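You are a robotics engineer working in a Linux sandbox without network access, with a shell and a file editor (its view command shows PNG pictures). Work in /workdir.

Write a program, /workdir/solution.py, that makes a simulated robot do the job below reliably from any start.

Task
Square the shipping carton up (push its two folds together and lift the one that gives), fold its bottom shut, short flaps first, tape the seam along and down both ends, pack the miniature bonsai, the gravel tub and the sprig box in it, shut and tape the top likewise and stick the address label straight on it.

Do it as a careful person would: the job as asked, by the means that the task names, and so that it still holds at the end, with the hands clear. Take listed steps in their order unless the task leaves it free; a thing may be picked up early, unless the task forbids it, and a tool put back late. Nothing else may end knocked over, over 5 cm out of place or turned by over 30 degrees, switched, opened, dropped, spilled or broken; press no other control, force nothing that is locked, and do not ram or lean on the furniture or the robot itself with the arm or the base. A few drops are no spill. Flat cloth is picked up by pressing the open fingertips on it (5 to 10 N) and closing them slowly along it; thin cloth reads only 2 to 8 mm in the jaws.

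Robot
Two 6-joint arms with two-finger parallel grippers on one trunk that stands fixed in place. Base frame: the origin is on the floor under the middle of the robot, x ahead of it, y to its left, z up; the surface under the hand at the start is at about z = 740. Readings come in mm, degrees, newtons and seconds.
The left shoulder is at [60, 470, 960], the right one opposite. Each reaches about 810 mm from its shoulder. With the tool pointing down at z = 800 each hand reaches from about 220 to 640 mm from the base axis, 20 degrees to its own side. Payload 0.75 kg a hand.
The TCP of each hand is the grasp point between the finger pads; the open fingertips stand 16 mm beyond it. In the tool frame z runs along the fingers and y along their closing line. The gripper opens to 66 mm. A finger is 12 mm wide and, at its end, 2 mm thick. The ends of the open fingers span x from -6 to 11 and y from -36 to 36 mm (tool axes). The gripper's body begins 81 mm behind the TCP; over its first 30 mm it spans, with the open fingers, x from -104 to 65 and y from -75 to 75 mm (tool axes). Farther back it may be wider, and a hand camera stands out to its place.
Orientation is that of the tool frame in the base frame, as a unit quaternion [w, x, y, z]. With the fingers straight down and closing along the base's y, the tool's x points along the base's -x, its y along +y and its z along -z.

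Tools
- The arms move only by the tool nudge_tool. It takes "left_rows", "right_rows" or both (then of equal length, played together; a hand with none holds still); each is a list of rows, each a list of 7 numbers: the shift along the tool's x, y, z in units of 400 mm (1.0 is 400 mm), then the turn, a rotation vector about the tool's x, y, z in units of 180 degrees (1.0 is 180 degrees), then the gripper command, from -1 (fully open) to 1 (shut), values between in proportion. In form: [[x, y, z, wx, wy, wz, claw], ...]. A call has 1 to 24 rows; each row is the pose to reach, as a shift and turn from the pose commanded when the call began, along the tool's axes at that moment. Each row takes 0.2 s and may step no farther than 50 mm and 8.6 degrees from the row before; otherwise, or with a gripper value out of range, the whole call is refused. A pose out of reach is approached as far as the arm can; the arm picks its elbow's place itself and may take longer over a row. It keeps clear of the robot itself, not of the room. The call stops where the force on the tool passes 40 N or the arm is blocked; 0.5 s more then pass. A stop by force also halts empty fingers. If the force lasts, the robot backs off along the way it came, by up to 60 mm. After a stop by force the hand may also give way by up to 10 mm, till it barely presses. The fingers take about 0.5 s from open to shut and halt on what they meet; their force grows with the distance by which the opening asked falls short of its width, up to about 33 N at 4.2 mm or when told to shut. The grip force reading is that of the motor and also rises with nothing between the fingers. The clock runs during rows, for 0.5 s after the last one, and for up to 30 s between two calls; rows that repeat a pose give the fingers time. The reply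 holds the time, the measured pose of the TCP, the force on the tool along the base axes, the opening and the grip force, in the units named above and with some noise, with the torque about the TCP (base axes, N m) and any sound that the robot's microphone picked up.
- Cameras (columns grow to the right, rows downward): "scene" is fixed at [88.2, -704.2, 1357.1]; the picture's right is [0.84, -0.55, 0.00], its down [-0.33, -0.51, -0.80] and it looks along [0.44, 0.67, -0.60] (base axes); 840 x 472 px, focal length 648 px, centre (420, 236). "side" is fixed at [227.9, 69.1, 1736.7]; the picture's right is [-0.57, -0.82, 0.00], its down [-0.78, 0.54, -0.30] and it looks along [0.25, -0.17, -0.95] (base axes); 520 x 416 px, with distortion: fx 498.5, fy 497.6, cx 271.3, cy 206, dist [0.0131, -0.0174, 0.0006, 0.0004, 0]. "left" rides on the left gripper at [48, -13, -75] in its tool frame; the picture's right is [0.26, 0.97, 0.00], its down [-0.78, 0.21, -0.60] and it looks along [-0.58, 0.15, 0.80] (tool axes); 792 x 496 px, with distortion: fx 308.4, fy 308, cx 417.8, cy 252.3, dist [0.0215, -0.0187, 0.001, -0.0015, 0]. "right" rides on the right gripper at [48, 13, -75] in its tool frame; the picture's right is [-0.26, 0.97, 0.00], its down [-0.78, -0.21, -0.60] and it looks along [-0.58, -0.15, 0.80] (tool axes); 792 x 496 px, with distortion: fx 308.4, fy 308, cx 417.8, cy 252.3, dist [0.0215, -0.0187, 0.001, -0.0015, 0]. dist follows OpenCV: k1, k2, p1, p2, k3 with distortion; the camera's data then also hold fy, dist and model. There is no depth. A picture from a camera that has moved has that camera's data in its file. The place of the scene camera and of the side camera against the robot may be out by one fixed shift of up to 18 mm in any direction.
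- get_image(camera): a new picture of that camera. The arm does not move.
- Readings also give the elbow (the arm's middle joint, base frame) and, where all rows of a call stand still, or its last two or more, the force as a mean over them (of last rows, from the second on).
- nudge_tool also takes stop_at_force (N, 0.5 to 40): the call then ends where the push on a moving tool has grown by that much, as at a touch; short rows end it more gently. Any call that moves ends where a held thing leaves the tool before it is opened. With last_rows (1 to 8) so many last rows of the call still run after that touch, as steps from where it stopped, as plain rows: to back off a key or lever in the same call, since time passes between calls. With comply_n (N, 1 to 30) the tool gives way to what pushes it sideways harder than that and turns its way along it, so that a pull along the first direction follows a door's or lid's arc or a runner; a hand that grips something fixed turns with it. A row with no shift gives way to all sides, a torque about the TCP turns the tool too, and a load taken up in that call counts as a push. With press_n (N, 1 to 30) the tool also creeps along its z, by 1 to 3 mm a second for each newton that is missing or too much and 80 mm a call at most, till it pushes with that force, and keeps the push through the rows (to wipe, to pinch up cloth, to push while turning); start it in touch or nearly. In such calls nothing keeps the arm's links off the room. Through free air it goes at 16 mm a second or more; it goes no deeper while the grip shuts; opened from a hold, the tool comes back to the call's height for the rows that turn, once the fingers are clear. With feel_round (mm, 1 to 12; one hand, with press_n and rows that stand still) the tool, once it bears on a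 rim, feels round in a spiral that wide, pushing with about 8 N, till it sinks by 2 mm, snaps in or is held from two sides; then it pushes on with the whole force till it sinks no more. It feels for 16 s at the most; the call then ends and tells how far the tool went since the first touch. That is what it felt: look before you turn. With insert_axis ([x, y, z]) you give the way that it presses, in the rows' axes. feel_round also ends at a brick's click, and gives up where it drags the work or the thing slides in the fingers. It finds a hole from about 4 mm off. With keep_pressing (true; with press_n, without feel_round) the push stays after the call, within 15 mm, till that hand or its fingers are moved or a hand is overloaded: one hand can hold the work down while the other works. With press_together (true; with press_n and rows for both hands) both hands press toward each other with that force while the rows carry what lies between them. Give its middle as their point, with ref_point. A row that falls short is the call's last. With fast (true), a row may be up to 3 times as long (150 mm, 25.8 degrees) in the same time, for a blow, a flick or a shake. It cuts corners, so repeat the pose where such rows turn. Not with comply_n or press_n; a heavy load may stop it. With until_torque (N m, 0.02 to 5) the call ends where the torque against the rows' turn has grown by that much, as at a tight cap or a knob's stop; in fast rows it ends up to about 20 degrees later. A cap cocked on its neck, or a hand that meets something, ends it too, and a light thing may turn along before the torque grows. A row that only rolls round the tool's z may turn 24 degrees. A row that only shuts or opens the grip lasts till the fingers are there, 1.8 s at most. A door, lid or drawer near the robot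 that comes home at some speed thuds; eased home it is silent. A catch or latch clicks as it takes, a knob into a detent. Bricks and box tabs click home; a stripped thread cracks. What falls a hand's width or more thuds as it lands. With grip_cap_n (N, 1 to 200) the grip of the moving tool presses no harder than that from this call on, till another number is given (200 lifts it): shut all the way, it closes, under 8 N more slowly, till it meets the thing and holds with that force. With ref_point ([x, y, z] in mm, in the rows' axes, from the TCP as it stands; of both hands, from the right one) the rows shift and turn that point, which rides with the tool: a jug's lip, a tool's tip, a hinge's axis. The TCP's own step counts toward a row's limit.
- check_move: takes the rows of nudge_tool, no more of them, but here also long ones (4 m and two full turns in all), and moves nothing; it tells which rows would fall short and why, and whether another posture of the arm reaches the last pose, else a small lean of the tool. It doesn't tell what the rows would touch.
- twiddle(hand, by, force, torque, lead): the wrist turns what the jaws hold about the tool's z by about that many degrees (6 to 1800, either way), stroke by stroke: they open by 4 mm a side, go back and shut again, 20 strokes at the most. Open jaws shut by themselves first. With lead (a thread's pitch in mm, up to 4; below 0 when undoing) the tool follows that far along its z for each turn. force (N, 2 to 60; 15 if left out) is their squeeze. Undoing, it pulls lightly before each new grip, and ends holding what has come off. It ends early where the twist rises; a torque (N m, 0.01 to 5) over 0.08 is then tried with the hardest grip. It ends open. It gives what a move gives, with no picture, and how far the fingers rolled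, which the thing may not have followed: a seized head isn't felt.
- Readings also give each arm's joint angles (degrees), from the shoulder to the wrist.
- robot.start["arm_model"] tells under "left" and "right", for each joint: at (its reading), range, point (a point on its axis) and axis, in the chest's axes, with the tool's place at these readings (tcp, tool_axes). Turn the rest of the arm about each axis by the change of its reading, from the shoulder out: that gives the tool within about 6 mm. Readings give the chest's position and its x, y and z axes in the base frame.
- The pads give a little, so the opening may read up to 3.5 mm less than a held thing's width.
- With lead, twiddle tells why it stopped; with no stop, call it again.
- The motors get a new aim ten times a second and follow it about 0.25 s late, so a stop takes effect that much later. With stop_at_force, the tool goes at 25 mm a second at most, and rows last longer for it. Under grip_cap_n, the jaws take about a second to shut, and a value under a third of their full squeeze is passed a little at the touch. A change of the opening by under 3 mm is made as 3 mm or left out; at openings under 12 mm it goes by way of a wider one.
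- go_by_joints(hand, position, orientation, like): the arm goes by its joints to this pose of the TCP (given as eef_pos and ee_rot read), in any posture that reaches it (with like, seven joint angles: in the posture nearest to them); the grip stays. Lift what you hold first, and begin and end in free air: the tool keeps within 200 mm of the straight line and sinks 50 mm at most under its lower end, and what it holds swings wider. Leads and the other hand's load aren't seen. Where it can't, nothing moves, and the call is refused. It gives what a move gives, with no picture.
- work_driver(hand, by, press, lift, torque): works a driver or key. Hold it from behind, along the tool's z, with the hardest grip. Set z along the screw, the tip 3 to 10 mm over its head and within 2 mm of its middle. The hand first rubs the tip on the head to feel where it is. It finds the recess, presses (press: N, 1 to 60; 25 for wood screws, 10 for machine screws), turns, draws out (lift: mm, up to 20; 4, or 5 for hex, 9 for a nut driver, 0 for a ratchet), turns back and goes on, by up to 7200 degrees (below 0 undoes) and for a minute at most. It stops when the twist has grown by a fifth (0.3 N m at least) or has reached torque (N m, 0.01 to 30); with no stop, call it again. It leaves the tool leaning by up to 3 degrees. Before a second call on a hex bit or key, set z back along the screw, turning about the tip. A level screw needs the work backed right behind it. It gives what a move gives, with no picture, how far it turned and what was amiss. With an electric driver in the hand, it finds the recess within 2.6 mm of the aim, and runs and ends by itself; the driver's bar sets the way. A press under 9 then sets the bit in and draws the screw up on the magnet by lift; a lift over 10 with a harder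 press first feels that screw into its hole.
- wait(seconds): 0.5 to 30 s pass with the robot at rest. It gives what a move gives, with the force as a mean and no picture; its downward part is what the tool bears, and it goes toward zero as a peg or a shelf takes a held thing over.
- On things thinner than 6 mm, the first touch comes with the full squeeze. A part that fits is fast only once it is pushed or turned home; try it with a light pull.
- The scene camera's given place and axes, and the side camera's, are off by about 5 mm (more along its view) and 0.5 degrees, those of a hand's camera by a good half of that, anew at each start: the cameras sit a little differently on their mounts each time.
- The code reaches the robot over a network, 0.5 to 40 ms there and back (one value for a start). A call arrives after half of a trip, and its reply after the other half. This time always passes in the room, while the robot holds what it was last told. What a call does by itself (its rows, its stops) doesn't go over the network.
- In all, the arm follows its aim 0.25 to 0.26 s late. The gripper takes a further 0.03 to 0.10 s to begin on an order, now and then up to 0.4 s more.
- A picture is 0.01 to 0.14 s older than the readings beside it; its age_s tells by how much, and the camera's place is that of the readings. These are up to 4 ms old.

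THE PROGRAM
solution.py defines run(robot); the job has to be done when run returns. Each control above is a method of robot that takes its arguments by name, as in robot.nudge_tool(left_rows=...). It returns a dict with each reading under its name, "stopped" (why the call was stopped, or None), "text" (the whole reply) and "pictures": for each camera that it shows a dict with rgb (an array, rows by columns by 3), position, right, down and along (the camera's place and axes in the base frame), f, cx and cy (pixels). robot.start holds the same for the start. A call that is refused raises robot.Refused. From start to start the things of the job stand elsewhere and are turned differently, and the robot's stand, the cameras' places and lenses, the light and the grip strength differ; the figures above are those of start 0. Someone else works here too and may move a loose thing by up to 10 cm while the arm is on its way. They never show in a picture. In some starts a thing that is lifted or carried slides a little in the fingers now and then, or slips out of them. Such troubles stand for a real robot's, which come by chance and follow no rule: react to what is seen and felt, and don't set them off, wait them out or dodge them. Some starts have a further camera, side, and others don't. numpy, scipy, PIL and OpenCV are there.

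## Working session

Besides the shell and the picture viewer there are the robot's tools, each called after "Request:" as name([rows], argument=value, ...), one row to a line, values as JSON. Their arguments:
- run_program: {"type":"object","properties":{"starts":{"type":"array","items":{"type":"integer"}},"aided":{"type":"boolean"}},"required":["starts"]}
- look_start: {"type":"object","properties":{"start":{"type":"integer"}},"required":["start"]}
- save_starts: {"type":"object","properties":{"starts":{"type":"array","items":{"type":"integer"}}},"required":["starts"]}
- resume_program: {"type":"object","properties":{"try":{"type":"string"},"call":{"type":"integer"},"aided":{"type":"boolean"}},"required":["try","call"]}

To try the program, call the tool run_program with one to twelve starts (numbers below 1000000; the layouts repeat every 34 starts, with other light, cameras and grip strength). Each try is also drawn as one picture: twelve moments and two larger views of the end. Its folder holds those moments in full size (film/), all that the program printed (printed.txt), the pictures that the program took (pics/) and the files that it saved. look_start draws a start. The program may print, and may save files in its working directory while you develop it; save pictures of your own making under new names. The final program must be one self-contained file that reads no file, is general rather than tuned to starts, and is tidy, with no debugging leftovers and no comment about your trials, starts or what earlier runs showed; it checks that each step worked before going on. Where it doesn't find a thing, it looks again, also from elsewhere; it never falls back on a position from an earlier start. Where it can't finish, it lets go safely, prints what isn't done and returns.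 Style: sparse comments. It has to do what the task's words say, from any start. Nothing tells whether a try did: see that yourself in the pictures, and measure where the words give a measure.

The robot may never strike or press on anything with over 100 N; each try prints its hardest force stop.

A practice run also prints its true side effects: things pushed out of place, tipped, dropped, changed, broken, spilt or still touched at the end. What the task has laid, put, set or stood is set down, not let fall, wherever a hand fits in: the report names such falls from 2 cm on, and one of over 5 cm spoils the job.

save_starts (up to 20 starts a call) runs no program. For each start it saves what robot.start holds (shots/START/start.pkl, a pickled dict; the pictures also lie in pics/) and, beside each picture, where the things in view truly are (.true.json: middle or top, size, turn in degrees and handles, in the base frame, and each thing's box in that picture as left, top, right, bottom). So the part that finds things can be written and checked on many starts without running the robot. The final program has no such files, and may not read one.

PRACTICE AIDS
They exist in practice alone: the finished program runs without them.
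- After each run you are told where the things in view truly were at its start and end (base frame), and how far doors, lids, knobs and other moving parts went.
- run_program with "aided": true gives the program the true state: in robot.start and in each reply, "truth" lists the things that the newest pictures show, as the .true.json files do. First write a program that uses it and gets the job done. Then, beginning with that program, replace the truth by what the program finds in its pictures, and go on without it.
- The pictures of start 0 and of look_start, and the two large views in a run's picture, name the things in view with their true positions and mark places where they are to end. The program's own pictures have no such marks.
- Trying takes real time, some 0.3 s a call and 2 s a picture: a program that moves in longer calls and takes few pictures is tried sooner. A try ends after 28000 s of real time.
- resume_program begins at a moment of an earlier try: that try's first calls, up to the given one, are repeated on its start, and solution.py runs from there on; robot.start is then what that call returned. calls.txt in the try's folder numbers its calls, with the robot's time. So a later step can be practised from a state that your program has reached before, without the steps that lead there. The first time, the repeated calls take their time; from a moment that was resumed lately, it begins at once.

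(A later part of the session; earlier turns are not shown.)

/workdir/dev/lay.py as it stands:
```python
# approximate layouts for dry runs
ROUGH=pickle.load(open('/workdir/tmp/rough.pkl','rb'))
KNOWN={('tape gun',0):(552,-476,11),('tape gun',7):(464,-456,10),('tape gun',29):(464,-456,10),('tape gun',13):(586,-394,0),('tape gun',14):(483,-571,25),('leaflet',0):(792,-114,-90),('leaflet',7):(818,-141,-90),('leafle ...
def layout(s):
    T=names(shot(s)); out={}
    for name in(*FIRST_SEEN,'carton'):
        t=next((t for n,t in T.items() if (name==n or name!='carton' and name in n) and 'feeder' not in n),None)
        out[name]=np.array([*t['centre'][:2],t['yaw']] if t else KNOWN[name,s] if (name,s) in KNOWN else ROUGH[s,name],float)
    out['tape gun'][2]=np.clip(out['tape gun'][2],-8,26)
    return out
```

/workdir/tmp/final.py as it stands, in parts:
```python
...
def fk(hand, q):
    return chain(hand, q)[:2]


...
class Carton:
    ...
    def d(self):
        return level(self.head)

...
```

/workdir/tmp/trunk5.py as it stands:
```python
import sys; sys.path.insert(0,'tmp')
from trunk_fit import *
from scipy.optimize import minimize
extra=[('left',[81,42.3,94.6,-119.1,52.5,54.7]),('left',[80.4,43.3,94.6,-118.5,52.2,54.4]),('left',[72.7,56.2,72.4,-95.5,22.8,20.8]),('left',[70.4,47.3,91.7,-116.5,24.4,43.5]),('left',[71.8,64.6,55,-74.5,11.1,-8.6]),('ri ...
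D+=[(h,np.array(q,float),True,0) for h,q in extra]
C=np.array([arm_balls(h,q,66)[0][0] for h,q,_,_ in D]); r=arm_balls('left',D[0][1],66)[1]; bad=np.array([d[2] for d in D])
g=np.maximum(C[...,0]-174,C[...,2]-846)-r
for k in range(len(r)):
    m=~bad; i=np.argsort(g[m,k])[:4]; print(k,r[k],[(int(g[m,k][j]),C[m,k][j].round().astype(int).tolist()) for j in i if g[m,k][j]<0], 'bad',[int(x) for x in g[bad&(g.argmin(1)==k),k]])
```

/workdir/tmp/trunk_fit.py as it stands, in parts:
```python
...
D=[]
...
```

```bash
cd /workdir && cat >> tmp/trunk5.py <<'EOF'
print('---')
PR=[fk(h,q) for h,q,_,_ in D]; P=np.array([p for p,_ in PR]); R=np.array([r for _,r in PR])
for pt in((-50,-45,-95),(-50,45,-95),(-20,-70,-95),(-20,70,-95),(0,-70,-120),(-20,-60,-120),(20,-70,-95)):
    c=P+R@np.array(pt,float); d=np.maximum(c[:,0]-174,c[:,2]-846); print(pt,np.sort(d[~bad])[[0,2,5,10,20]].round(),d[-7:].round())
print(P[-7],R[-7].round(2))
print([ (D[i][0],D[i][1].round(),P[i].round(),R[i].round(1).tolist(),D[i][3]) for i in np.where(bad&(g.min(1)>-1))[0]][:5])
EOF
python3 tmp/trunk5.py | sed -n '/---/,$p' | cut -c1-1250; sed -n 1,33p src/h_square.py; sed -n 67,110p src/h_square.py
```

```text
---
(-50, -45, -95) [ 5. 11. 16. 25. 31.] [ 15.   8.  49.  49.  50.  78. 116.]
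(-50, 45, -95) [ 4.  7. 15. 18. 28.] [104.  93.  82.  85.  75.  76. 111.]
(-20, -70, -95) [ 5.  6. 12. 15. 22.] [16. 21. 61. 60. 69. 68. 89.]
(-20, 70, -95) [-6.  4.  6.  8. 13.] [127. 116. 113. 116. 108.  65.  80.]
(0, -70, -120) [-1.  3.  5.  9. 17.] [ 8. 12. 61. 59. 75. 85. 64.]
(-20, -60, -120) [ 5. 14. 17. 19. 27.] [ 4.  3. 50. 49. 61. 92. 83.]
(20, -70, -95) [-6.  4.  8. 12. 17.] [ 40.  44.  90.  88. 103.  76.  49.]
[289.03882135 -91.60408802 886.35961019] [[ 0.58  0.17  0.79]
 [ 0.81 -0.08 -0.58]
 [-0.04  0.98 -0.18]]
[('left', array([ 55.,  11., 142., 118.,  22., 126.]), array([215., 127., 828.]), [[1.0, 0.0, 0.1], [0.1, -0.7, -0.7], [0.0, 0.7, -0.7]], 11.0), ('left', array([-31.,  29., 137.,  45.,  94., 155.]), array([243., 417., 883.]), [[0.6, 0.8, -0.2], [-0.1, -0.3, -1.0], [-0.8, 0.6, -0.1]], 4.0), ('right', array([  72.,   48.,   72.,    1.,   65., -119.]), array([217.,  10., 765.]), [[1.0, 0.2, -0.0], [0.2, -1.0, -0.1], [-0.1, 0.1, -1.0]], 27.0), ('right', array([ 20., -24., 149.,  11.,  76.,  61.]), array([ 153., -397.,  904.]), [[-0.6, 0.7, -0.4], [0.7, 0.7, 0.1], [0.3, -0.2, -0.9]], 34.0), ('right', array([ 48., -13., 145., -12.,  73.,  76.]), array([ 176., -401.,  885.]), [[-0.9, 0.4, -0.1], [0.4, 0.8, -0.4], [-0.0, -0.5, -0.9]], 5.0)]

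#: Squaring the carton up
def low_tip(R): return R[:,2]*TIP-np.sign(R[2,1])*R[:,1]*35
def pry_pose(carton,hand,style,inward=0.,up=0.):
    """The lower fingertip before the ledge of the lower flap (left) or before the fold that gives (right)."""
    turn,roll=style
    if hand=='right': R=orient(carton.head+163+turn,31,roll); return carton.at(274-inward,-112,up)-low_tip(R),R
    R=orient(carton.head+45+turn,33,roll)
    return carton.at(0,inward-142,up)-low_tip(R)-R[:,0]*6*np.sign(R[:,0]@carton.v),R
def backstop_pose(carton,style,back=0.):
    """The shut left hand at the fold that stays on the table."""
    turn,roll=style
    return by_tip(carton.at(-110-back,-turn,-1),orient(carton.head+turn,41,roll))
def fold_pose(carton,shear,back=0.):
    """The open right hand behind the fold that gives."""
    return carton.at(121+150*cos(shear)+back,0,max(22.3,3.5+150*sin(shear))),orient(carton.head+180,80+24*ramp(shear,45,75),180)
def shear_pose(carton,hand,style,back=0.,askew=0.):
    """A hand pinching a long flap of the standing carton near the end on its side."""
    turn,roll=style
    if hand=='right': p,R=carton.flap('front',0,62,0,72),orient(carton.head+180,55+turn,roll)
    else: p,R=carton.flap('back',0,64,0,-62),frame(orient(carton.head,53+turn)[:,2]-carton.v*askew,carton.v)@rz(roll)
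    return p-R[:,2]*back,R
def raising(carton,goal,style,t,back=0.):
    """The left hand's pose while it stands the lying carton up at the goal."""
    upright=carton.but(lying=False).toward(goal.but(shear=carton.shear),t); p,R=shear_pose(upright,'left',style,back,.22*(1-t)); M=spin(upright.d*90*(1-t))
    lying=carton.at(75*cos(carton.shear),0,carton.BOARD+75*sin(carton.shear)); mid=lying+(goal.mid-lying)*t
    mid[2]=TABLE+132*sin(90*t)+(lying[2]-TABLE)*cos(90*t)+min(30*t,8)
    return mid+M@(p-upright.mid),M@R
PINCHES=list(product((0,-12,12),(0,180)))
PRY_MOVES=[Move('left',lambda carton,style:[pry_pose(carton,'left',style,*at) for at in((0,60),(0,0),(20,0))],list(product((0,-8),(90,-90))),66),
 Move('right',lambda carton,style:[pry_pose(carton,'right',style,*at) for at in((0,60),(0,0),(45,58))],list(product((0,15,30),(90,-90))),66)]
PUSH_MOVES=[Move('left',lambda carton,style:[above(backstop_pose(carton,style,12),70),backstop_pose(carton,style,12),backstop_pose(carton,style)],list(product((0,15,25),(90,-90)))),
 Move('right',lambda carton,_:[above(fold_pose(carton,5,16),70),*(fold_pose(carton,shear) for shear in(5,50,98))],gap=66)]
def push_folds(rig):
    """Pushes the two folds together and follows the one that rises."""
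    carton,style,_=approach(rig,*PUSH_MOVES); left,right=rig['left'],rig['right']
    rig.move_both({'left':backstop_pose(carton,style,12),'right':fold_pose(carton,5,16)},30); rig.settle(*HANDS,tolerance=1.5)
    rig.move_both({'left':backstop_pose(carton,style),'right':fold_pose(carton,5)},6); shear=5
    for goal,force in((7,3.5),(10,6),(15,7.5),(25,7.5),(45,5.5),(70,4),(98,4)):
        right.exert(-carton.d*force); left.exert(carton.d*min(force,6))
        rig.play({'left':[left.aim],'right':[fold_pose(carton,a) for a in np.linspace(shear,goal,(goal-shear)//3+3)[1:]]}); shear=goal; DBG_LOOK(goal)
        if norm(right.miss)>35: break
    else: rig.wait(5)
    left.exert(); right.exert()
    rig.play({'left':[left.aim],'right':[fold_pose(carton,a,(shear-a)*.3) for a in np.arange(shear,min(39,shear-6),-5)]})
    rig.withdraw(left=UP*120-carton.d*20,right=UP*90+carton.d*40)
    expect(rig,carton.but(shear=shear/2)); track(rig,shear=20)
def open_tube(rig):
    entry=6
    for attempt in range(6):
        if rig.carton.shear>36: return
        if rig.carton.shear<25:
            bring_flat(rig)
            if rig.carton.shear<3.8 or attempt: entry=pry(rig,entry)
            if not can_make(rig,PUSH_MOVES): bring_flat(rig)
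        if rig.carton.shear>3.5: push_folds(rig)
    if rig.carton.shear<=36: raise Trouble('the carton did not open')
def stand_up(rig):
    """Stands the tube on its top flaps."""
    if not rig.carton.lying: return
    open_tube(rig); goal=shear_bench(rig); rest(rig,'right'); carton,style=approach(rig,raise_move(goal))
    rig.move('left',*raising(carton,goal,style,0,42)); rig.settle('left'); rig.move('left',*raising(carton,goal,style,0),step=15); pinch(rig,['left'])
    rig.play({'left':[raising(carton,goal,style,t) for t in np.linspace(0,1,16)[1:]]}); rig.shift('left',-UP*8,step=4); rig.grip(['left'],44)
    expect(rig,goal.but(shear=carton.shear)); rig.move('left',*shear_pose(rig.carton,'left',style,65),step=20); rig['left'].held=None; track(rig,shear=6)
def square(rig):
    """Shears the tube past square, as far as its creases need to come back to a right angle."""
    stand_up(rig); beyond=50.; goal=shear_bench(rig); within_reach(rig,map(shear_move,HANDS),shear_bench)
    for _ in range(5):
        if abs(rig.carton.shear-90)<3.5: return
        carton,*styles=approach(rig,*map(shear_move,HANDS)); way=np.sign(90-carton.shear)
        def poses(state,back=0.): return {h:shear_pose(state,h,style,back) for h,style in zip(HANDS,styles)}
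        def sweep(start,end): rig.play({h:[poses(start.toward(end,t))[h] for t in np.linspace(0,1,int(abs(end.shear-start.shear)/5)+2)[1:]] for h in HANDS})
        rig.move_both(poses(carton,40)); rig.settle(*HANDS); rig.move_both(poses(carton),15); pinch(rig,HANDS); far,upright=goal.but(shear=90+way*beyond),goal.but(shear=90)
        sweep(carton,far); DBG_LOOK('sheared'); rig.wait(3); sweep(far,upright); rig.settle(*HANDS,tolerance=2,tries=2); rig.grip(HANDS,44); rig.move_both(poses(upright,65),20)
        for hand in HANDS: rig[hand].held=None
        expect(rig,upright); short=way*(90-track(rig,shear=10).shear); beyond=min(beyond+1.5*short,66) if short>0 else 42
    if abs(rig.carton.shear-90)>6: raise Trouble('the carton is not square')
```

```bash
cd /workdir && cat tmp/w1.py | head -40; ./out 113_start56 'shove|station|Trouble|track' 200 | head -30
```

```text
exec(open('dev/off.py').read())
import io
def snap(run,step):
    class Un(pickle.Unpickler):
        def persistent_load(s,n): return globals().get(n)
    rig=Rig.__new__(Rig); vars(rig).update(vars(Un(io.BytesIO(pickle.load(open(rundir(run)+'/state.pkl','rb'))[step][1])).load())); return rig
def views_at(run,rig,calls):
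    L=pickle.load(open(rundir(run)+'/log.pkl','rb')); out={}
    for i,(n,kw,r) in enumerate(L[:max(calls)+1]):
        if 'left_eef_pos' in r:
            for a in rig.arms.values(): a.update(r)
        if i in calls:
            for c,p in r['pictures'].items():
                if c!='side': out.setdefault(i,[]).append(View(rig,c,dict(p,rgb=cv2.imdecode(p['rgb'],1))))
    return out
# runs/113_start56
97 station <385,15,-85.0 s48.0 0,0,0,0> 46 33,10,10,10,10,10,10,10,10
97 station <480,-170,-95.0 s2.0L 0,0,0,0> 10.3 4.9,6,5.4,6.4,10
102 track 3 <357,-121,-101.2 s2.1L 0,0,0,0> 99 0.7 |T 357,-119 y-101 t0 lw2
102 shove right 0,35,3.2 False,95,0 <347,-155,-98.0 s2.1L 0,0,0,0>
112 track 3 <357,-123,-101.0 s2.0L 0,0,0,0> 98 0.5 |T 356,-120 y-101 t0 lw2
112 station <480,-170,-95.0 s2.0L 0,0,0,0> 10.3 4.9,6,6.4,5.4,10
116 track 3 <356,-123,-100.9 s1.8L 0,0,0,0> 99 0.6 |T 356,-120 y-101 t0 lw2
116 shove right 0,37,6 False,95,0 <344,-158,-94.9 s1.8L 0,0,0,0>
123 track 3 <345,-159,-97.4 s1.8L 0,0,0,0> 97 0.6 |T 345,-157 y-97 t0 lw2
123 station <480,-170,-95.0 s1.8L 0,0,0,0> 10.3 6,4.9,6.4,5.4,10
129 track 3 <348,-160,-97.5 s2.3L 0,0,0,0> 100 0.9 |T 345,-157 y-97 t0 lw2
129 shove right 90,138,2.4 False,110,180 <482,-174,-95.1 s2.3L 0,0,0,0>
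Trouble in the step "open the carton": a pose was out of reach
open_tube:1064 bring_flat:1024 shove:865 move:220 play:204 check:213
153 station <385,15,-85.0 s48.0 0,0,0,0> 46 33,10,10,10,10,10,10,10,10
153 station <480,-170,-95.0 s2.0L 0,0,0,0> 10.3 6,4.9,6.4,5.4,10
160 track 3 <348,-160,-97.5 s2.4L 0,0,0,0> 100 0.8 |T 345,-157 y-97 t0 lw2
160 shove right 90,138,2.4 False,110,180 <482,-174,-95.1 s2.4L 0,0,0,0>
Trouble in the step "open the carton": a pose was out of reach
open_tube:1064 bring_flat:1024 shove:865 move:220 play:204 check:213
184 station <385,15,-85.0 s48.0 0,0,0,0> 46 33,10,10,10,10,10,10,10,10
184 station <480,-170,-95.0 s2.0L 0,0,0,0> 10.3 6,4.9,6.4,5.4,10
Trouble in the step "open the carton": a pose was out of reach
open_tube:1064 bring_flat:1024 shove:864 approach:750 go:745 travel:293 play:204 check:213
209 station <385,15,-85.0 s48.0 0,0,0,0> 46 33,10,10,10,10,10,10,10,10
209 station <480,-170,-95.0 s2.0L 0,0,0,0> 10.3 6,4.9,6.4,5.4,10
216 track 3 <348,-160,-97.5 s2.3L 0,0,0,0> 100 0.9 |T 345,-157 y-97 t0 lw2
216 shove right 90,138,2.4 False,110,180 <482,-175,-95.2 s2.3L 0,0,0,0>
Trouble in the step "open the carton": a pose was out of reach
```

```bash
cd /workdir && cat tmp/sub.py; cat dev/dry2.py | head -70; time python3 -u dev/dry2.py 0:34 > tmp/d0.txt; tail -36 tmp/d0.txt | cut -c1-200
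```

```text
def sub(f,*pairs):
    s=open('/workdir/src/'+f).read()
    for a,b in zip(pairs[::2],pairs[1::2]):
        assert s.count(a)==1,(f,a,s.count(a)); s=s.replace(a,b)
    open('/workdir/src/'+f,'w').write(s)
# kinematic dry run with perfect vision: python3 dev/dry2.py starts... [-v]
import sys,os,time,io,contextlib,traceback
args=[a for a in sys.argv[1:] if a[0]!='-']; VERB='-v' in sys.argv
exec(open('/workdir/dev/off.py').read())
class Mock:
    class Refused(Exception): pass
    def __init__(s,st): s.start=st; s.st=dict(st,stopped=None,text=''); s.n=s.pics=0; s.t=0; s.q={h:np.delete(st[h+'_joint angles'],2) for h in HANDS}; s.cmd={h:fk(h,s.q[h]) for h in HANDS}; [s.put(h,s.q[h]) for h in HANDS]
    def put(s,h,q):
        s.q[h]=q; p,R=fk(h,q+slack(h,q)[0]); x,y,z,w=Rotation.from_matrix(R).as_quat(); s.st.update({h+'_eef_pos':p,h+'_ee_rot':[w,x,y,z],h+'_joint angles':np.insert(q+slack(h,q)[0],2,0)})
    def out(s): s.n+=1; return dict(s.st,pictures={})
    cap=200
    def nudge_tool(s,**kw):
        s.cap=kw.get('grip_cap_n',s.cap)
        for h in HANDS:
            rows=kw.get(h+'_rows')
            if not rows: continue
            assert len(rows)<=24
            p0,R0=s.cmd[h]; q=s.q[h]
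            for r in rows:
                p,R=p0+R0@np.array(r[:3])*400,R0@spin(np.array(r[3:6])*180); q=ik(h,p,R,q)
                if q is None or (q<Q_LOW-3).any() or (q>Q_HIGH+3).any(): raise Trouble(f'MOCK unreachable {h} {p} {q}')
            s.cmd[h]=(p,R); s.put(h,q-np.degrees(jacobian(h,q).T@RIG[h].wrench/STIFFNESS)-slack(h,q)[1]*RIG[h].way); s.st[h+'_opening']=max(33*(1-r[6]),50 if s.cap==10 else 20 if h=='right' and RIG.carton and RIG.carton.front>80 else 2); n=len(rows)
        s.t+=.2*n+.5; return s.out()
    def get_image(s,camera): s.pics+=1; return dict(pictures={camera:None})
    def go_by_joints(s,hand,position,orientation,like):
        q=np.delete(like,2); s.cmd[hand]=fk(hand,q); s.put(hand,q); return s.out()
    def wait(s,seconds): s.t+=seconds; return s.out()
class View:
    def __init__(s,rig,name,picture):
        s.name=name; s.p=np.array([88,-704,1357.]) if name=='scene' else rig[name].pose[0]+rig[name].pose[1]@rig[name].lens[0]
def fit(views,shape,guess,spread,*a,**k): shape(np.array(guess,float)); return np.array(guess,float),1.,np.zeros(len(guess))
exec(open('/workdir/dev/lay.py').read())
View.votes=lambda s,kind,points:(np.ones(points.shape[:2]),)*2
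def search(views,marks,low,high,heads,cell=5): return LAY['carton'].copy(),1.
def calibrate(rig,views,carton): return carton,1.
def front_edge(views): return np.array([0,EDGE.get(START%34,(260,410))[0]])
def safe_ground(views):
    P=patch(260,550,-100,EDGE.get(START%34,(250,410))[1]-45,TABLE); return P[P[:,0]>front_edge(0)[1]+45]
EDGE={1:(205,465),2:(260,460),3:(250,415),4:(310,460),5:(262,405),7:(255,520),8:(310,410),31:(310,410)}
def locate(rig,views,name,near=None): note(rig,name,LAY[name] if near is None else near); return True
def DBG_LOOK(*a,**k): pass
h=open('/workdir/dev/hook.py').read(); exec(h[h.index('def fmt'):h.index('def DBG(')])
def TRUE(*a): return ''
def MISS(*a): return ''
def DBG(*a):
    if VERB: print('  ',*map(fmt,a))
def DBG_SKIP(rig,n):
    if VERB: print('==',n,STEPS[n][0],rig.robot.n)
    global RIG,STEP; RIG=rig; STEP=n
def DBG_TRACE(): print(*[l.strip().split(', ')[-1][3:]+':'+l.split('line ')[1].split(',')[0] for l in traceback.format_exc().split('\n') if l.strip().startswith('File')][1:],end=' '); print(sys.exc_info()[1]); raise SystemExit
if os.path.exists('dev/dry_more.py'): exec(open('dev/dry_more.py').read())
for START in [s for a in args for s in(range(*map(int,a.split(':'))) if ':' in a else[int(a)])]:
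    st=shot(START); LAY=layout(START); m=Mock(st); t=time.time(); print(START,end=': ')
    try: run(m); print('ok',m.n,'calls',m.pics,'pics %.0f s, cpu %.0f'%(m.t,time.time()-t))
    except SystemExit: pass
Still running in the background as job /tmp/bash_jobs.1000/8024763065e4 (pid 21483).
```

```bash
cd /workdir && cat tmp/slips.py; python3 tmp/slips.py | cut -c1-200 | tail -60
```

```text
exec(open('/workdir/dev/off.py').read())
import glob
for d in sorted(glob.glob('runs/09*')+glob.glob('runs/1*')):
    try: L=pickle.load(open(d+'/log.pkl','rb'))
    except Exception: continue
    if len(L)<300: continue
    took={}
    for k,(n,kw,r) in enumerate(L):
        for h in HANDS:
            if h+'_opening' in r and k and n=='nudge_tool' and kw.get(h+'_rows') and kw[h+'_rows'][-1][6]>.9 and 'grip_cap_n' in kw and r[h+'_opening']>10: took[h]=(k,r['t'],np.array(r[h+'_eef_pos']),r[h+'_opening'],r[h+'_grasp_force'])
        s=r.get('stopped') or ''
        if 'left the tool' in s:
            h='left' if 'left hand' in s else 'right'; k0,t0,p0,o,g=took.get(h,(0,0,np.zeros(3),0,0)); p=np.array(r[h+'_eef_pos']); dist=sum(norm(np.array(b[2][h+'_eef_pos'])-a[2][h+'_eef_pos']) for a,b in zip(L[k0:k],L[k0+1:k+1]) if h+'_eef_pos' in a[2] and h+'_eef_pos' in b[2])
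            after={}
            for _,_,q in L[k+1:k+40]:
                for t in q.get('truth',[]):
                    for nm in('gun','bonsai','tub','sprig'):
                        if nm in t['name'] and nm not in after: after[nm]=t
            before=None
            names=['gun'] if o<30 else ['bonsai','tub','sprig']
            last={}
            for _,_,q in L[:k0]:
                for t in q.get('truth',[]):
                    for nm in names:
                        if nm in t['name']: last[nm]=t
            nm=min(last,key=lambda nm:norm(np.array(last[nm]['centre'][:2])-p0[:2])) if last else '?'
            a=after.get(nm,{})
            print(d[5:],k,nm,'grip %.0f'%g,'dt %.0f path %.0f rise %.0f'%(r['t']-t0,dist,p[2]-p0[2]),p.round(),'->',a.get('centre'),'tilt',a.get('tilt'))
091_start1 929 gun grip 33 dt 2 path 87 rise 86 [ 380. -532.  860.] -> [404.0, -528.0, 769.0] tilt 0
091_start2 861 gun grip 22 dt 2 path 28 rise -28 [373. 152. 890.] -> [473.0, -506.0, 769.0] tilt 0
092_start11 711 bonsai grip 9 dt 2 path 109 rise 109 [409. 415. 882.] -> [407.0, 419.0, 783.0] tilt 0
092_start8 845 gun grip 21 dt 3 path 119 rise 119 [ 581. -583.  891.] -> [605.0, -597.0, 769.0] tilt 0
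093_start10 791 bonsai grip 9 dt 21 path 522 rise 20 [368.  81. 797.] -> [368.0, 166.0, 773.0] tilt 90
093_start11 565 bonsai grip 9 dt 576 path 4427 rise 44 [307. 136. 811.] -> [408.0, 413.0, 783.0] tilt 0
093_start11 659 bonsai grip 9 dt 712 path 6494 rise 46 [306. 138. 813.] -> [408.0, 413.0, 783.0] tilt 0
093_start12 450 gun grip 33 dt 5 path 243 rise 213 [ 494. -564.  988.] -> [644.0, -655.0, 768.0] tilt 174
093_start13 1235 gun grip 24 dt 71 path 1025 rise 254 [ 542. -389. 1028.] -> [641.0, -469.0, 767.0] tilt 176
093_start2 108 bonsai grip 8 dt 2 path 110 rise 110 [447.  95. 879.] -> [447.0, 88.0, 783.0] tilt 0
093_start2 624 sprig grip 9 dt 1 path 87 rise 87 [337. 328. 864.] -> [332.0, 315.0, 757.0] tilt 0
093_start2 659 sprig grip 9 dt 2 path 89 rise 88 [347. 333. 866.] -> [340.0, 324.0, 757.0] tilt 0
097_start14 402 gun grip 33 dt 8 path 252 rise 246 [ 536. -492. 1020.] -> [655.0, -504.0, 769.0] tilt 0
097_start17 65 bonsai grip 8 dt 3 path 98 rise 20 [422. 302. 789.] -> [432.0, 298.0, 783.0] tilt 0
099_start14 869 gun grip 33 dt 7 path 234 rise 210 [ 529. -478.  984.] -> [672.0, -494.0, 769.0] tilt 0
099_start25 578 gun grip 32 dt 4 path 89 rise 154 [ 422. -478.  927.] -> [426.0, -501.0, 769.0] tilt 0
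099_start26 82 bonsai grip 8 dt 2 path 44 rise 20 [309.   9. 790.] -> [314.0, 14.0, 783.0] tilt 0
099_start26 998 gun grip 28 dt 7 path 228 rise 207 [ 545. -502.  976.] -> [649.0, -500.0, 769.0] tilt 0
099_start27 840 gun grip 25 dt 7 path 256 rise 206 [ 524. -509.  976.] -> [649.0, -534.0, 769.0] tilt 0
103_start44 979 gun grip 26 dt 108 path 1804 rise 151 [ 499. -524.  920.] -> [566.0, -522.0, 769.0] tilt 0
103_start44 1021 gun grip 26 dt 6 path 217 rise 62 [ 499. -525.  832.] -> [527.0, -401.0, 769.0] tilt 0
107_start34 421 gun grip 33 dt 10 path 296 rise 326 [ 533. -399. 1098.] -> [708.0, -530.0, 789.0] tilt 90
107_start35 96 bonsai grip 9 dt 6 path 415 rise 16 [492. 309. 784.] -> [488.0, 318.0, 783.0] tilt 0
107_start38 618 sprig grip 10 dt 5 path 276 rise 202 [465. 333. 977.] -> [453.0, 364.0, 757.0] tilt 0
107_start78 780 bonsai grip 9 dt 20 path 635 rise 8 [376.  65. 780.] -> [375.0, 53.0, 803.0] tilt 41
111_start43 1005 gun grip 28 dt 116 path 1962 rise 80 [ 471. -520.  848.] -> [491.0, -499.0, 769.0] tilt 0
111_start50 435 gun grip 23 dt 13 path 372 rise 223 [ 591. -425.  998.] -> [730.0, -377.0, 769.0] tilt 0
111_start51 368 gun grip 31 dt 4 path 35 rise -31 [ 337. -144.  944.] -> [479.0, -533.0, 769.0] tilt 0
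111_start52 865 gun grip 29 dt 6 path 137 rise 176 [ 506. -485.  952.] -> [627.0, -647.0, 767.0] tilt 176
112_start50 349 sprig grip 9 dt 2 path 118 rise 118 [352. 287. 895.] -> [359.0, 276.0, 757.0] tilt 0
113_start59 883 gun grip 30 dt 4 path 87 rise 144 [ 421. -481.  918.] -> [475.0, -463.0, 769.0] tilt 0
113_start63 592 sprig grip 9 dt 2 path 174 rise 174 [320. 322. 950.] -> [391.0, 334.0, 765.0] tilt 90
113_start64 415 gun grip 32 dt 11 path 394 rise 248 [ 564. -414. 1031.] -> [630.0, -536.0, 767.0] tilt 176
```

```bash
cd /workdir && ./out 113_start63 '.' 170 | tail -50; ls runs/113_start63
```

```text
== 9 spread the top flaps #553
553 station <345,55,-100.0 s90.0B 0,0,-20,-20> 22 9.1,10,10,10,10,10,10,10,10,10,10
564 track 3 <384,6,-96.2 s93.4B 0,0,0,0> 94 1.3 |T 380,1.5 y-97 t90 ft1 lw87
572 pinch 2.3,2.6
576 splayed l:0.3,-1.5,0 r:-1.2,-0.4,-1.8 |T 342,50 y-101 t90 kt-45 ft-44 lw87
583 track 3 <345,53,-99.8 s93.7B 0,0,-20,-20> 95 1.8 |T 342,50 y-101 t90 kt-21 ft-20 lw87
585 track 4 <346,54,-99.8 s93.1B 0,0,-21,-20> 92 0.9 |T 342,50 y-101 t90 kt-21 ft-20 lw87
== 10 pack the items #585
588 take sprig box 320,308,84 |T 318,304,757 y83 t0 0,0,36,20
591 opening 49
Trouble in the step "pack the items": stopped in row 9 (left hand): the held thing left the tool; the commanded pose is now the measured one
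pack_all:1356 pack:1346 move:220 play:204 check:213
614 review <345,56,-100.0 s92.7B 0.9,-0.2,-21,-21> 95 |T 342,50 y-101 t90 kt-21 ft-20 lw87
620 station <375,25,-80.0 s90.0B 0,0,-20,-20> 52 -26,10,-1.4,10,10,10,10,10,10,10,0.4
628 track 3 <345,54,-100.1 s93.4B 0.9,-0.2,-21,-21> 86 1.4 |T 342,50 y-101 t90 kt-21 ft-20 lw87
635 pinch 2.6
645 track 3 <370,19,-78.7 s92.5B 0.9,-0.2,-21,-21> 95 0.9 |T 367,15.5 y-79 t90 kt-21 ft-21 lt1 lw87
653 take sprig box 397,342,64 |T 391,334,765 y64 t90 0,0,36,20
657 opening 34
Trouble in the step "pack the items": the sprig box was missed
pack_all:1356 pack:1345 take:795
679 review <371,20,-78.6 s92.6B 1.9,0,-21,-21> 94 |T 442,33 y-79 t90 kt-21 ft-21 lt1 lw87
679 station <375,25,-80.0 s90.0B 0,0,-20,-20> 52 -22,10,-1.4,10,10,10,10,10,10,10,0.4
687 track 3 <370,19,-78.5 s92.4B 1.9,0,-21,-21> 99 0.8 |T 367,15.5 y-79 t90 kt-21 ft-21 lt1 lw87
693 pinch 2.6
703 track 3 <372,17,-79.8 s92.3B 1.9,0,-21,-22> 98 0.9 |T 370,13 y-80 t90 kt-21 ft-21 lt1 lw87
711 take sprig box 400,339,62 |T 393,332,765 y61 t90 0,0,36,20
714 opening 35
Trouble in the step "pack the items": the sprig box was missed
pack_all:1356 pack:1345 take:795
736 review <373,18,-79.9 s92.6B 2.1,0,-21,-21> 95 |T 445,29 y-80 t90 kt-21 ft-21 lt1 lw87
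736 station <375,25,-80.0 s90.0B 0,0,-20,-20> 52 -27,10,-1.5,10,10,10,10,10,10,10,0.4
744 track 3 <373,17,-79.8 s92.4B 2.1,0,-21,-21> 98 0.8 |T 370,13 y-80 t90 kt-21 ft-21 lt1 lw87
749 pinch 2.6
759 track 3 <370,17,-79.5 s92.4B 2.1,0,-21,-22> 91 0.9 |T 368,13 y-80 t90 kt-21 ft-20 lt1 lw87
767 take sprig box 405,335,57 |T 398,329,765 y57 t90 0,0,36,20
773 opening 36
Trouble in the step "pack the items": the sprig box was missed
pack_all:1356 pack:1345 take:795
795 review <371,18,-79.8 s92.6B 1.6,0,-21,-21> 94 |T 443,29 y-80 t90 kt-21 ft-20 lt1 lw87
795 station <375,25,-80.0 s90.0B 0,0,-20,-20> 52 -28,10,-6.2,10,10,10,10,10,10,10,0.4
803 track 3 <371,17,-79.7 s92.5B 1.6,0,-21,-21> 94 0.8 |T 368,13 y-80 t90 kt-21 ft-20 lt1 lw87
810 pinch 2.6
820 track 3 <374,15,-79.6 s92.4B 1.6,0,-21,-19.8> 96 0.9 |T 371,10.5 y-80 t90 kt-21 ft-19 lt2 lw87
829 take sprig box 407,332,51 |T 399,327,765 y50 t90 0,0,36,20
835 opening 35
Trouble in the step "pack the items": the sprig box was missed
pack_all:1356 pack:1345 take:795
Not done: pack the items, fold the top flaps, tape the top, put the tape gun back again, stick the label on
end 844 1094.2
calls.txt
film
film.png
log.pkl
out.txt
pics
printed.txt
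solution.py
state.pkl
```

```bash
cd /workdir && python3 tmp/v.py 113_start63 586 660 | tail -30; cat /tmp/bash_jobs.1000/8024763065e4/stdout | tail -5; wc -l tmp/d0.txt
```

```text
587l 588s 602s 604l 607r 610l 613r 615l 617l 619l 620s 626s 627l 628r 643s 644l 645r 652l 653s
if os.path.exists('dev/dry_more.py'): exec(open('dev/dry_more.py').read())
for START in [s for a in args for s in(range(*map(int,a.split(':'))) if ':' in a else[int(a)])]:
    st=shot(START); LAY=layout(START); m=Mock(st); t=time.time(); print(START,end=': ')
    try: run(m); print('ok',m.n,'calls',m.pics,'pics %.0f s, cpu %.0f'%(m.t,time.time()-t))
    except SystemExit: pass
38 tmp/d0.txt
```

```bash
cd /workdir && python3 tmp/v.py 113_start63 2 700 587 615 617 652; cut -c1-150 tmp/d0.txt
```

```text
0: The carton is packed, taped and labelled.
ok 640 calls 215 pics 947 s, cpu 31
1: The carton is packed, taped and labelled.
ok 655 calls 221 pics 935 s, cpu 24
2: The carton is packed, taped and labelled.
ok 642 calls 217 pics 970 s, cpu 24
3: The carton is packed, taped and labelled.
ok 636 calls 221 pics 939 s, cpu 31
4: The carton is packed, taped and labelled.
ok 660 calls 221 pics 927 s, cpu 30
5: The carton is packed, taped and labelled.
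ok 646 calls 221 pics 942 s, cpu 26
6: The carton is packed, taped and labelled.
ok 638 calls 221 pics 979 s, cpu 29
7: The carton is packed, taped and labelled.
ok 621 calls 219 pics 941 s, cpu 33
8: The carton is packed, taped and labelled.
ok 660 calls 221 pics 936 s, cpu 26
9: The carton is packed, taped and labelled.
ok 647 calls 221 pics 936 s, cpu 28
10: The carton is packed, taped and labelled.
ok 651 calls 227 pics 950 s, cpu 36
11: The carton is packed, taped and labelled.
ok 648 calls 219 pics 926 s, cpu 49
12: The carton is packed, taped and labelled.
ok 649 calls 221 pics 954 s, cpu 37
13: The carton is packed, taped and labelled.
ok 645 calls 221 pics 942 s, cpu 38
14: The carton is packed, taped and labelled.
ok 652 calls 223 pics 945 s, cpu 33
15: The carton is packed, taped and labelled.
ok 640 calls 221 pics 924 s, cpu 31
16: The carton is packed, taped and labelled.
ok 665 calls 221 pics 945 s, cpu 22
17: The carton is packed, taped and labelled.
ok 634 calls 221 pics 932 s, cpu 29
18: The carton is packed, taped and labelled.
ok 634 calls 227 pics 959 s, cpu 38
19: 
```

View /workdir/tmp/m.png

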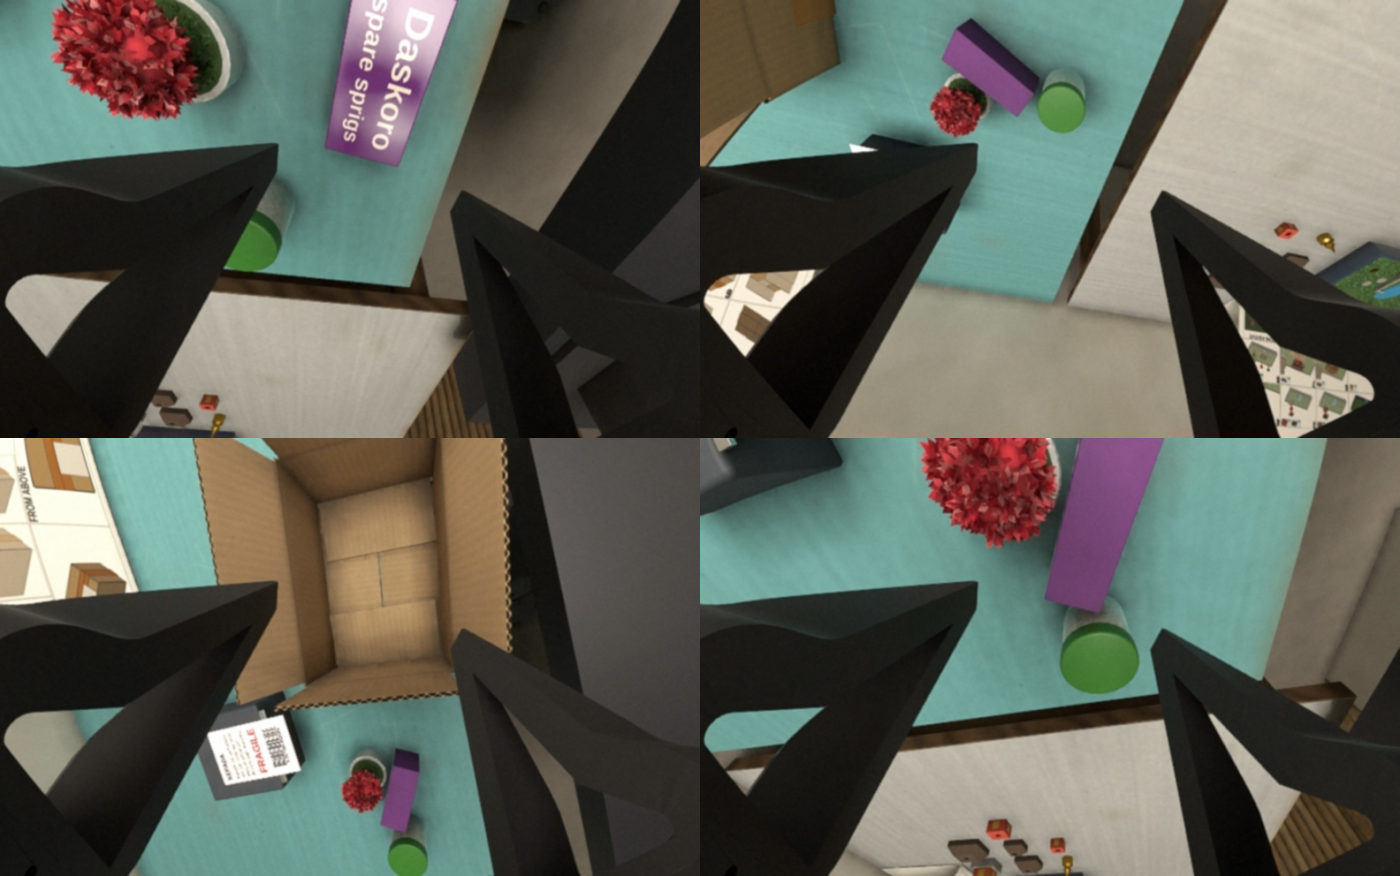

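```bash
cd /workdir && ls runs/113_start63/ -la; tail -5 runs/113_start63/printed.txt | cut -c1-300; sed -n 19,40p tmp/d0.txt >/dev/null; cat /tmp/bash_jobs.1000/8024763065e4/rc
```

```text
total 29548
drwxr-xr-x   4 agent agent     4096 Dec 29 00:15 .
drwxr-xr-x 191 agent agent     4096 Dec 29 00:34 ..
-rw-r--r--   1 agent agent    19143 Jan  1  1970 calls.txt
drwxr-xr-x   2 agent agent     4096 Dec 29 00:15 film
-rw-r--r--   1 agent agent  1273378 Jan  1  1970 film.png
-rw-r--r--   1 agent agent 28412353 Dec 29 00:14 log.pkl
-rw-r--r--   1 agent agent    10649 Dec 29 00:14 out.txt
drwxr-xr-x   2 agent agent    20480 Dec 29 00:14 pics
-rw-r--r--   1 agent agent        0 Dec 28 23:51 printed.txt
-rw-r--r--   1 agent agent   115993 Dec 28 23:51 solution.py
-rw-r--r--   1 agent agent   384649 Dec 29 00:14 state.pkl
```

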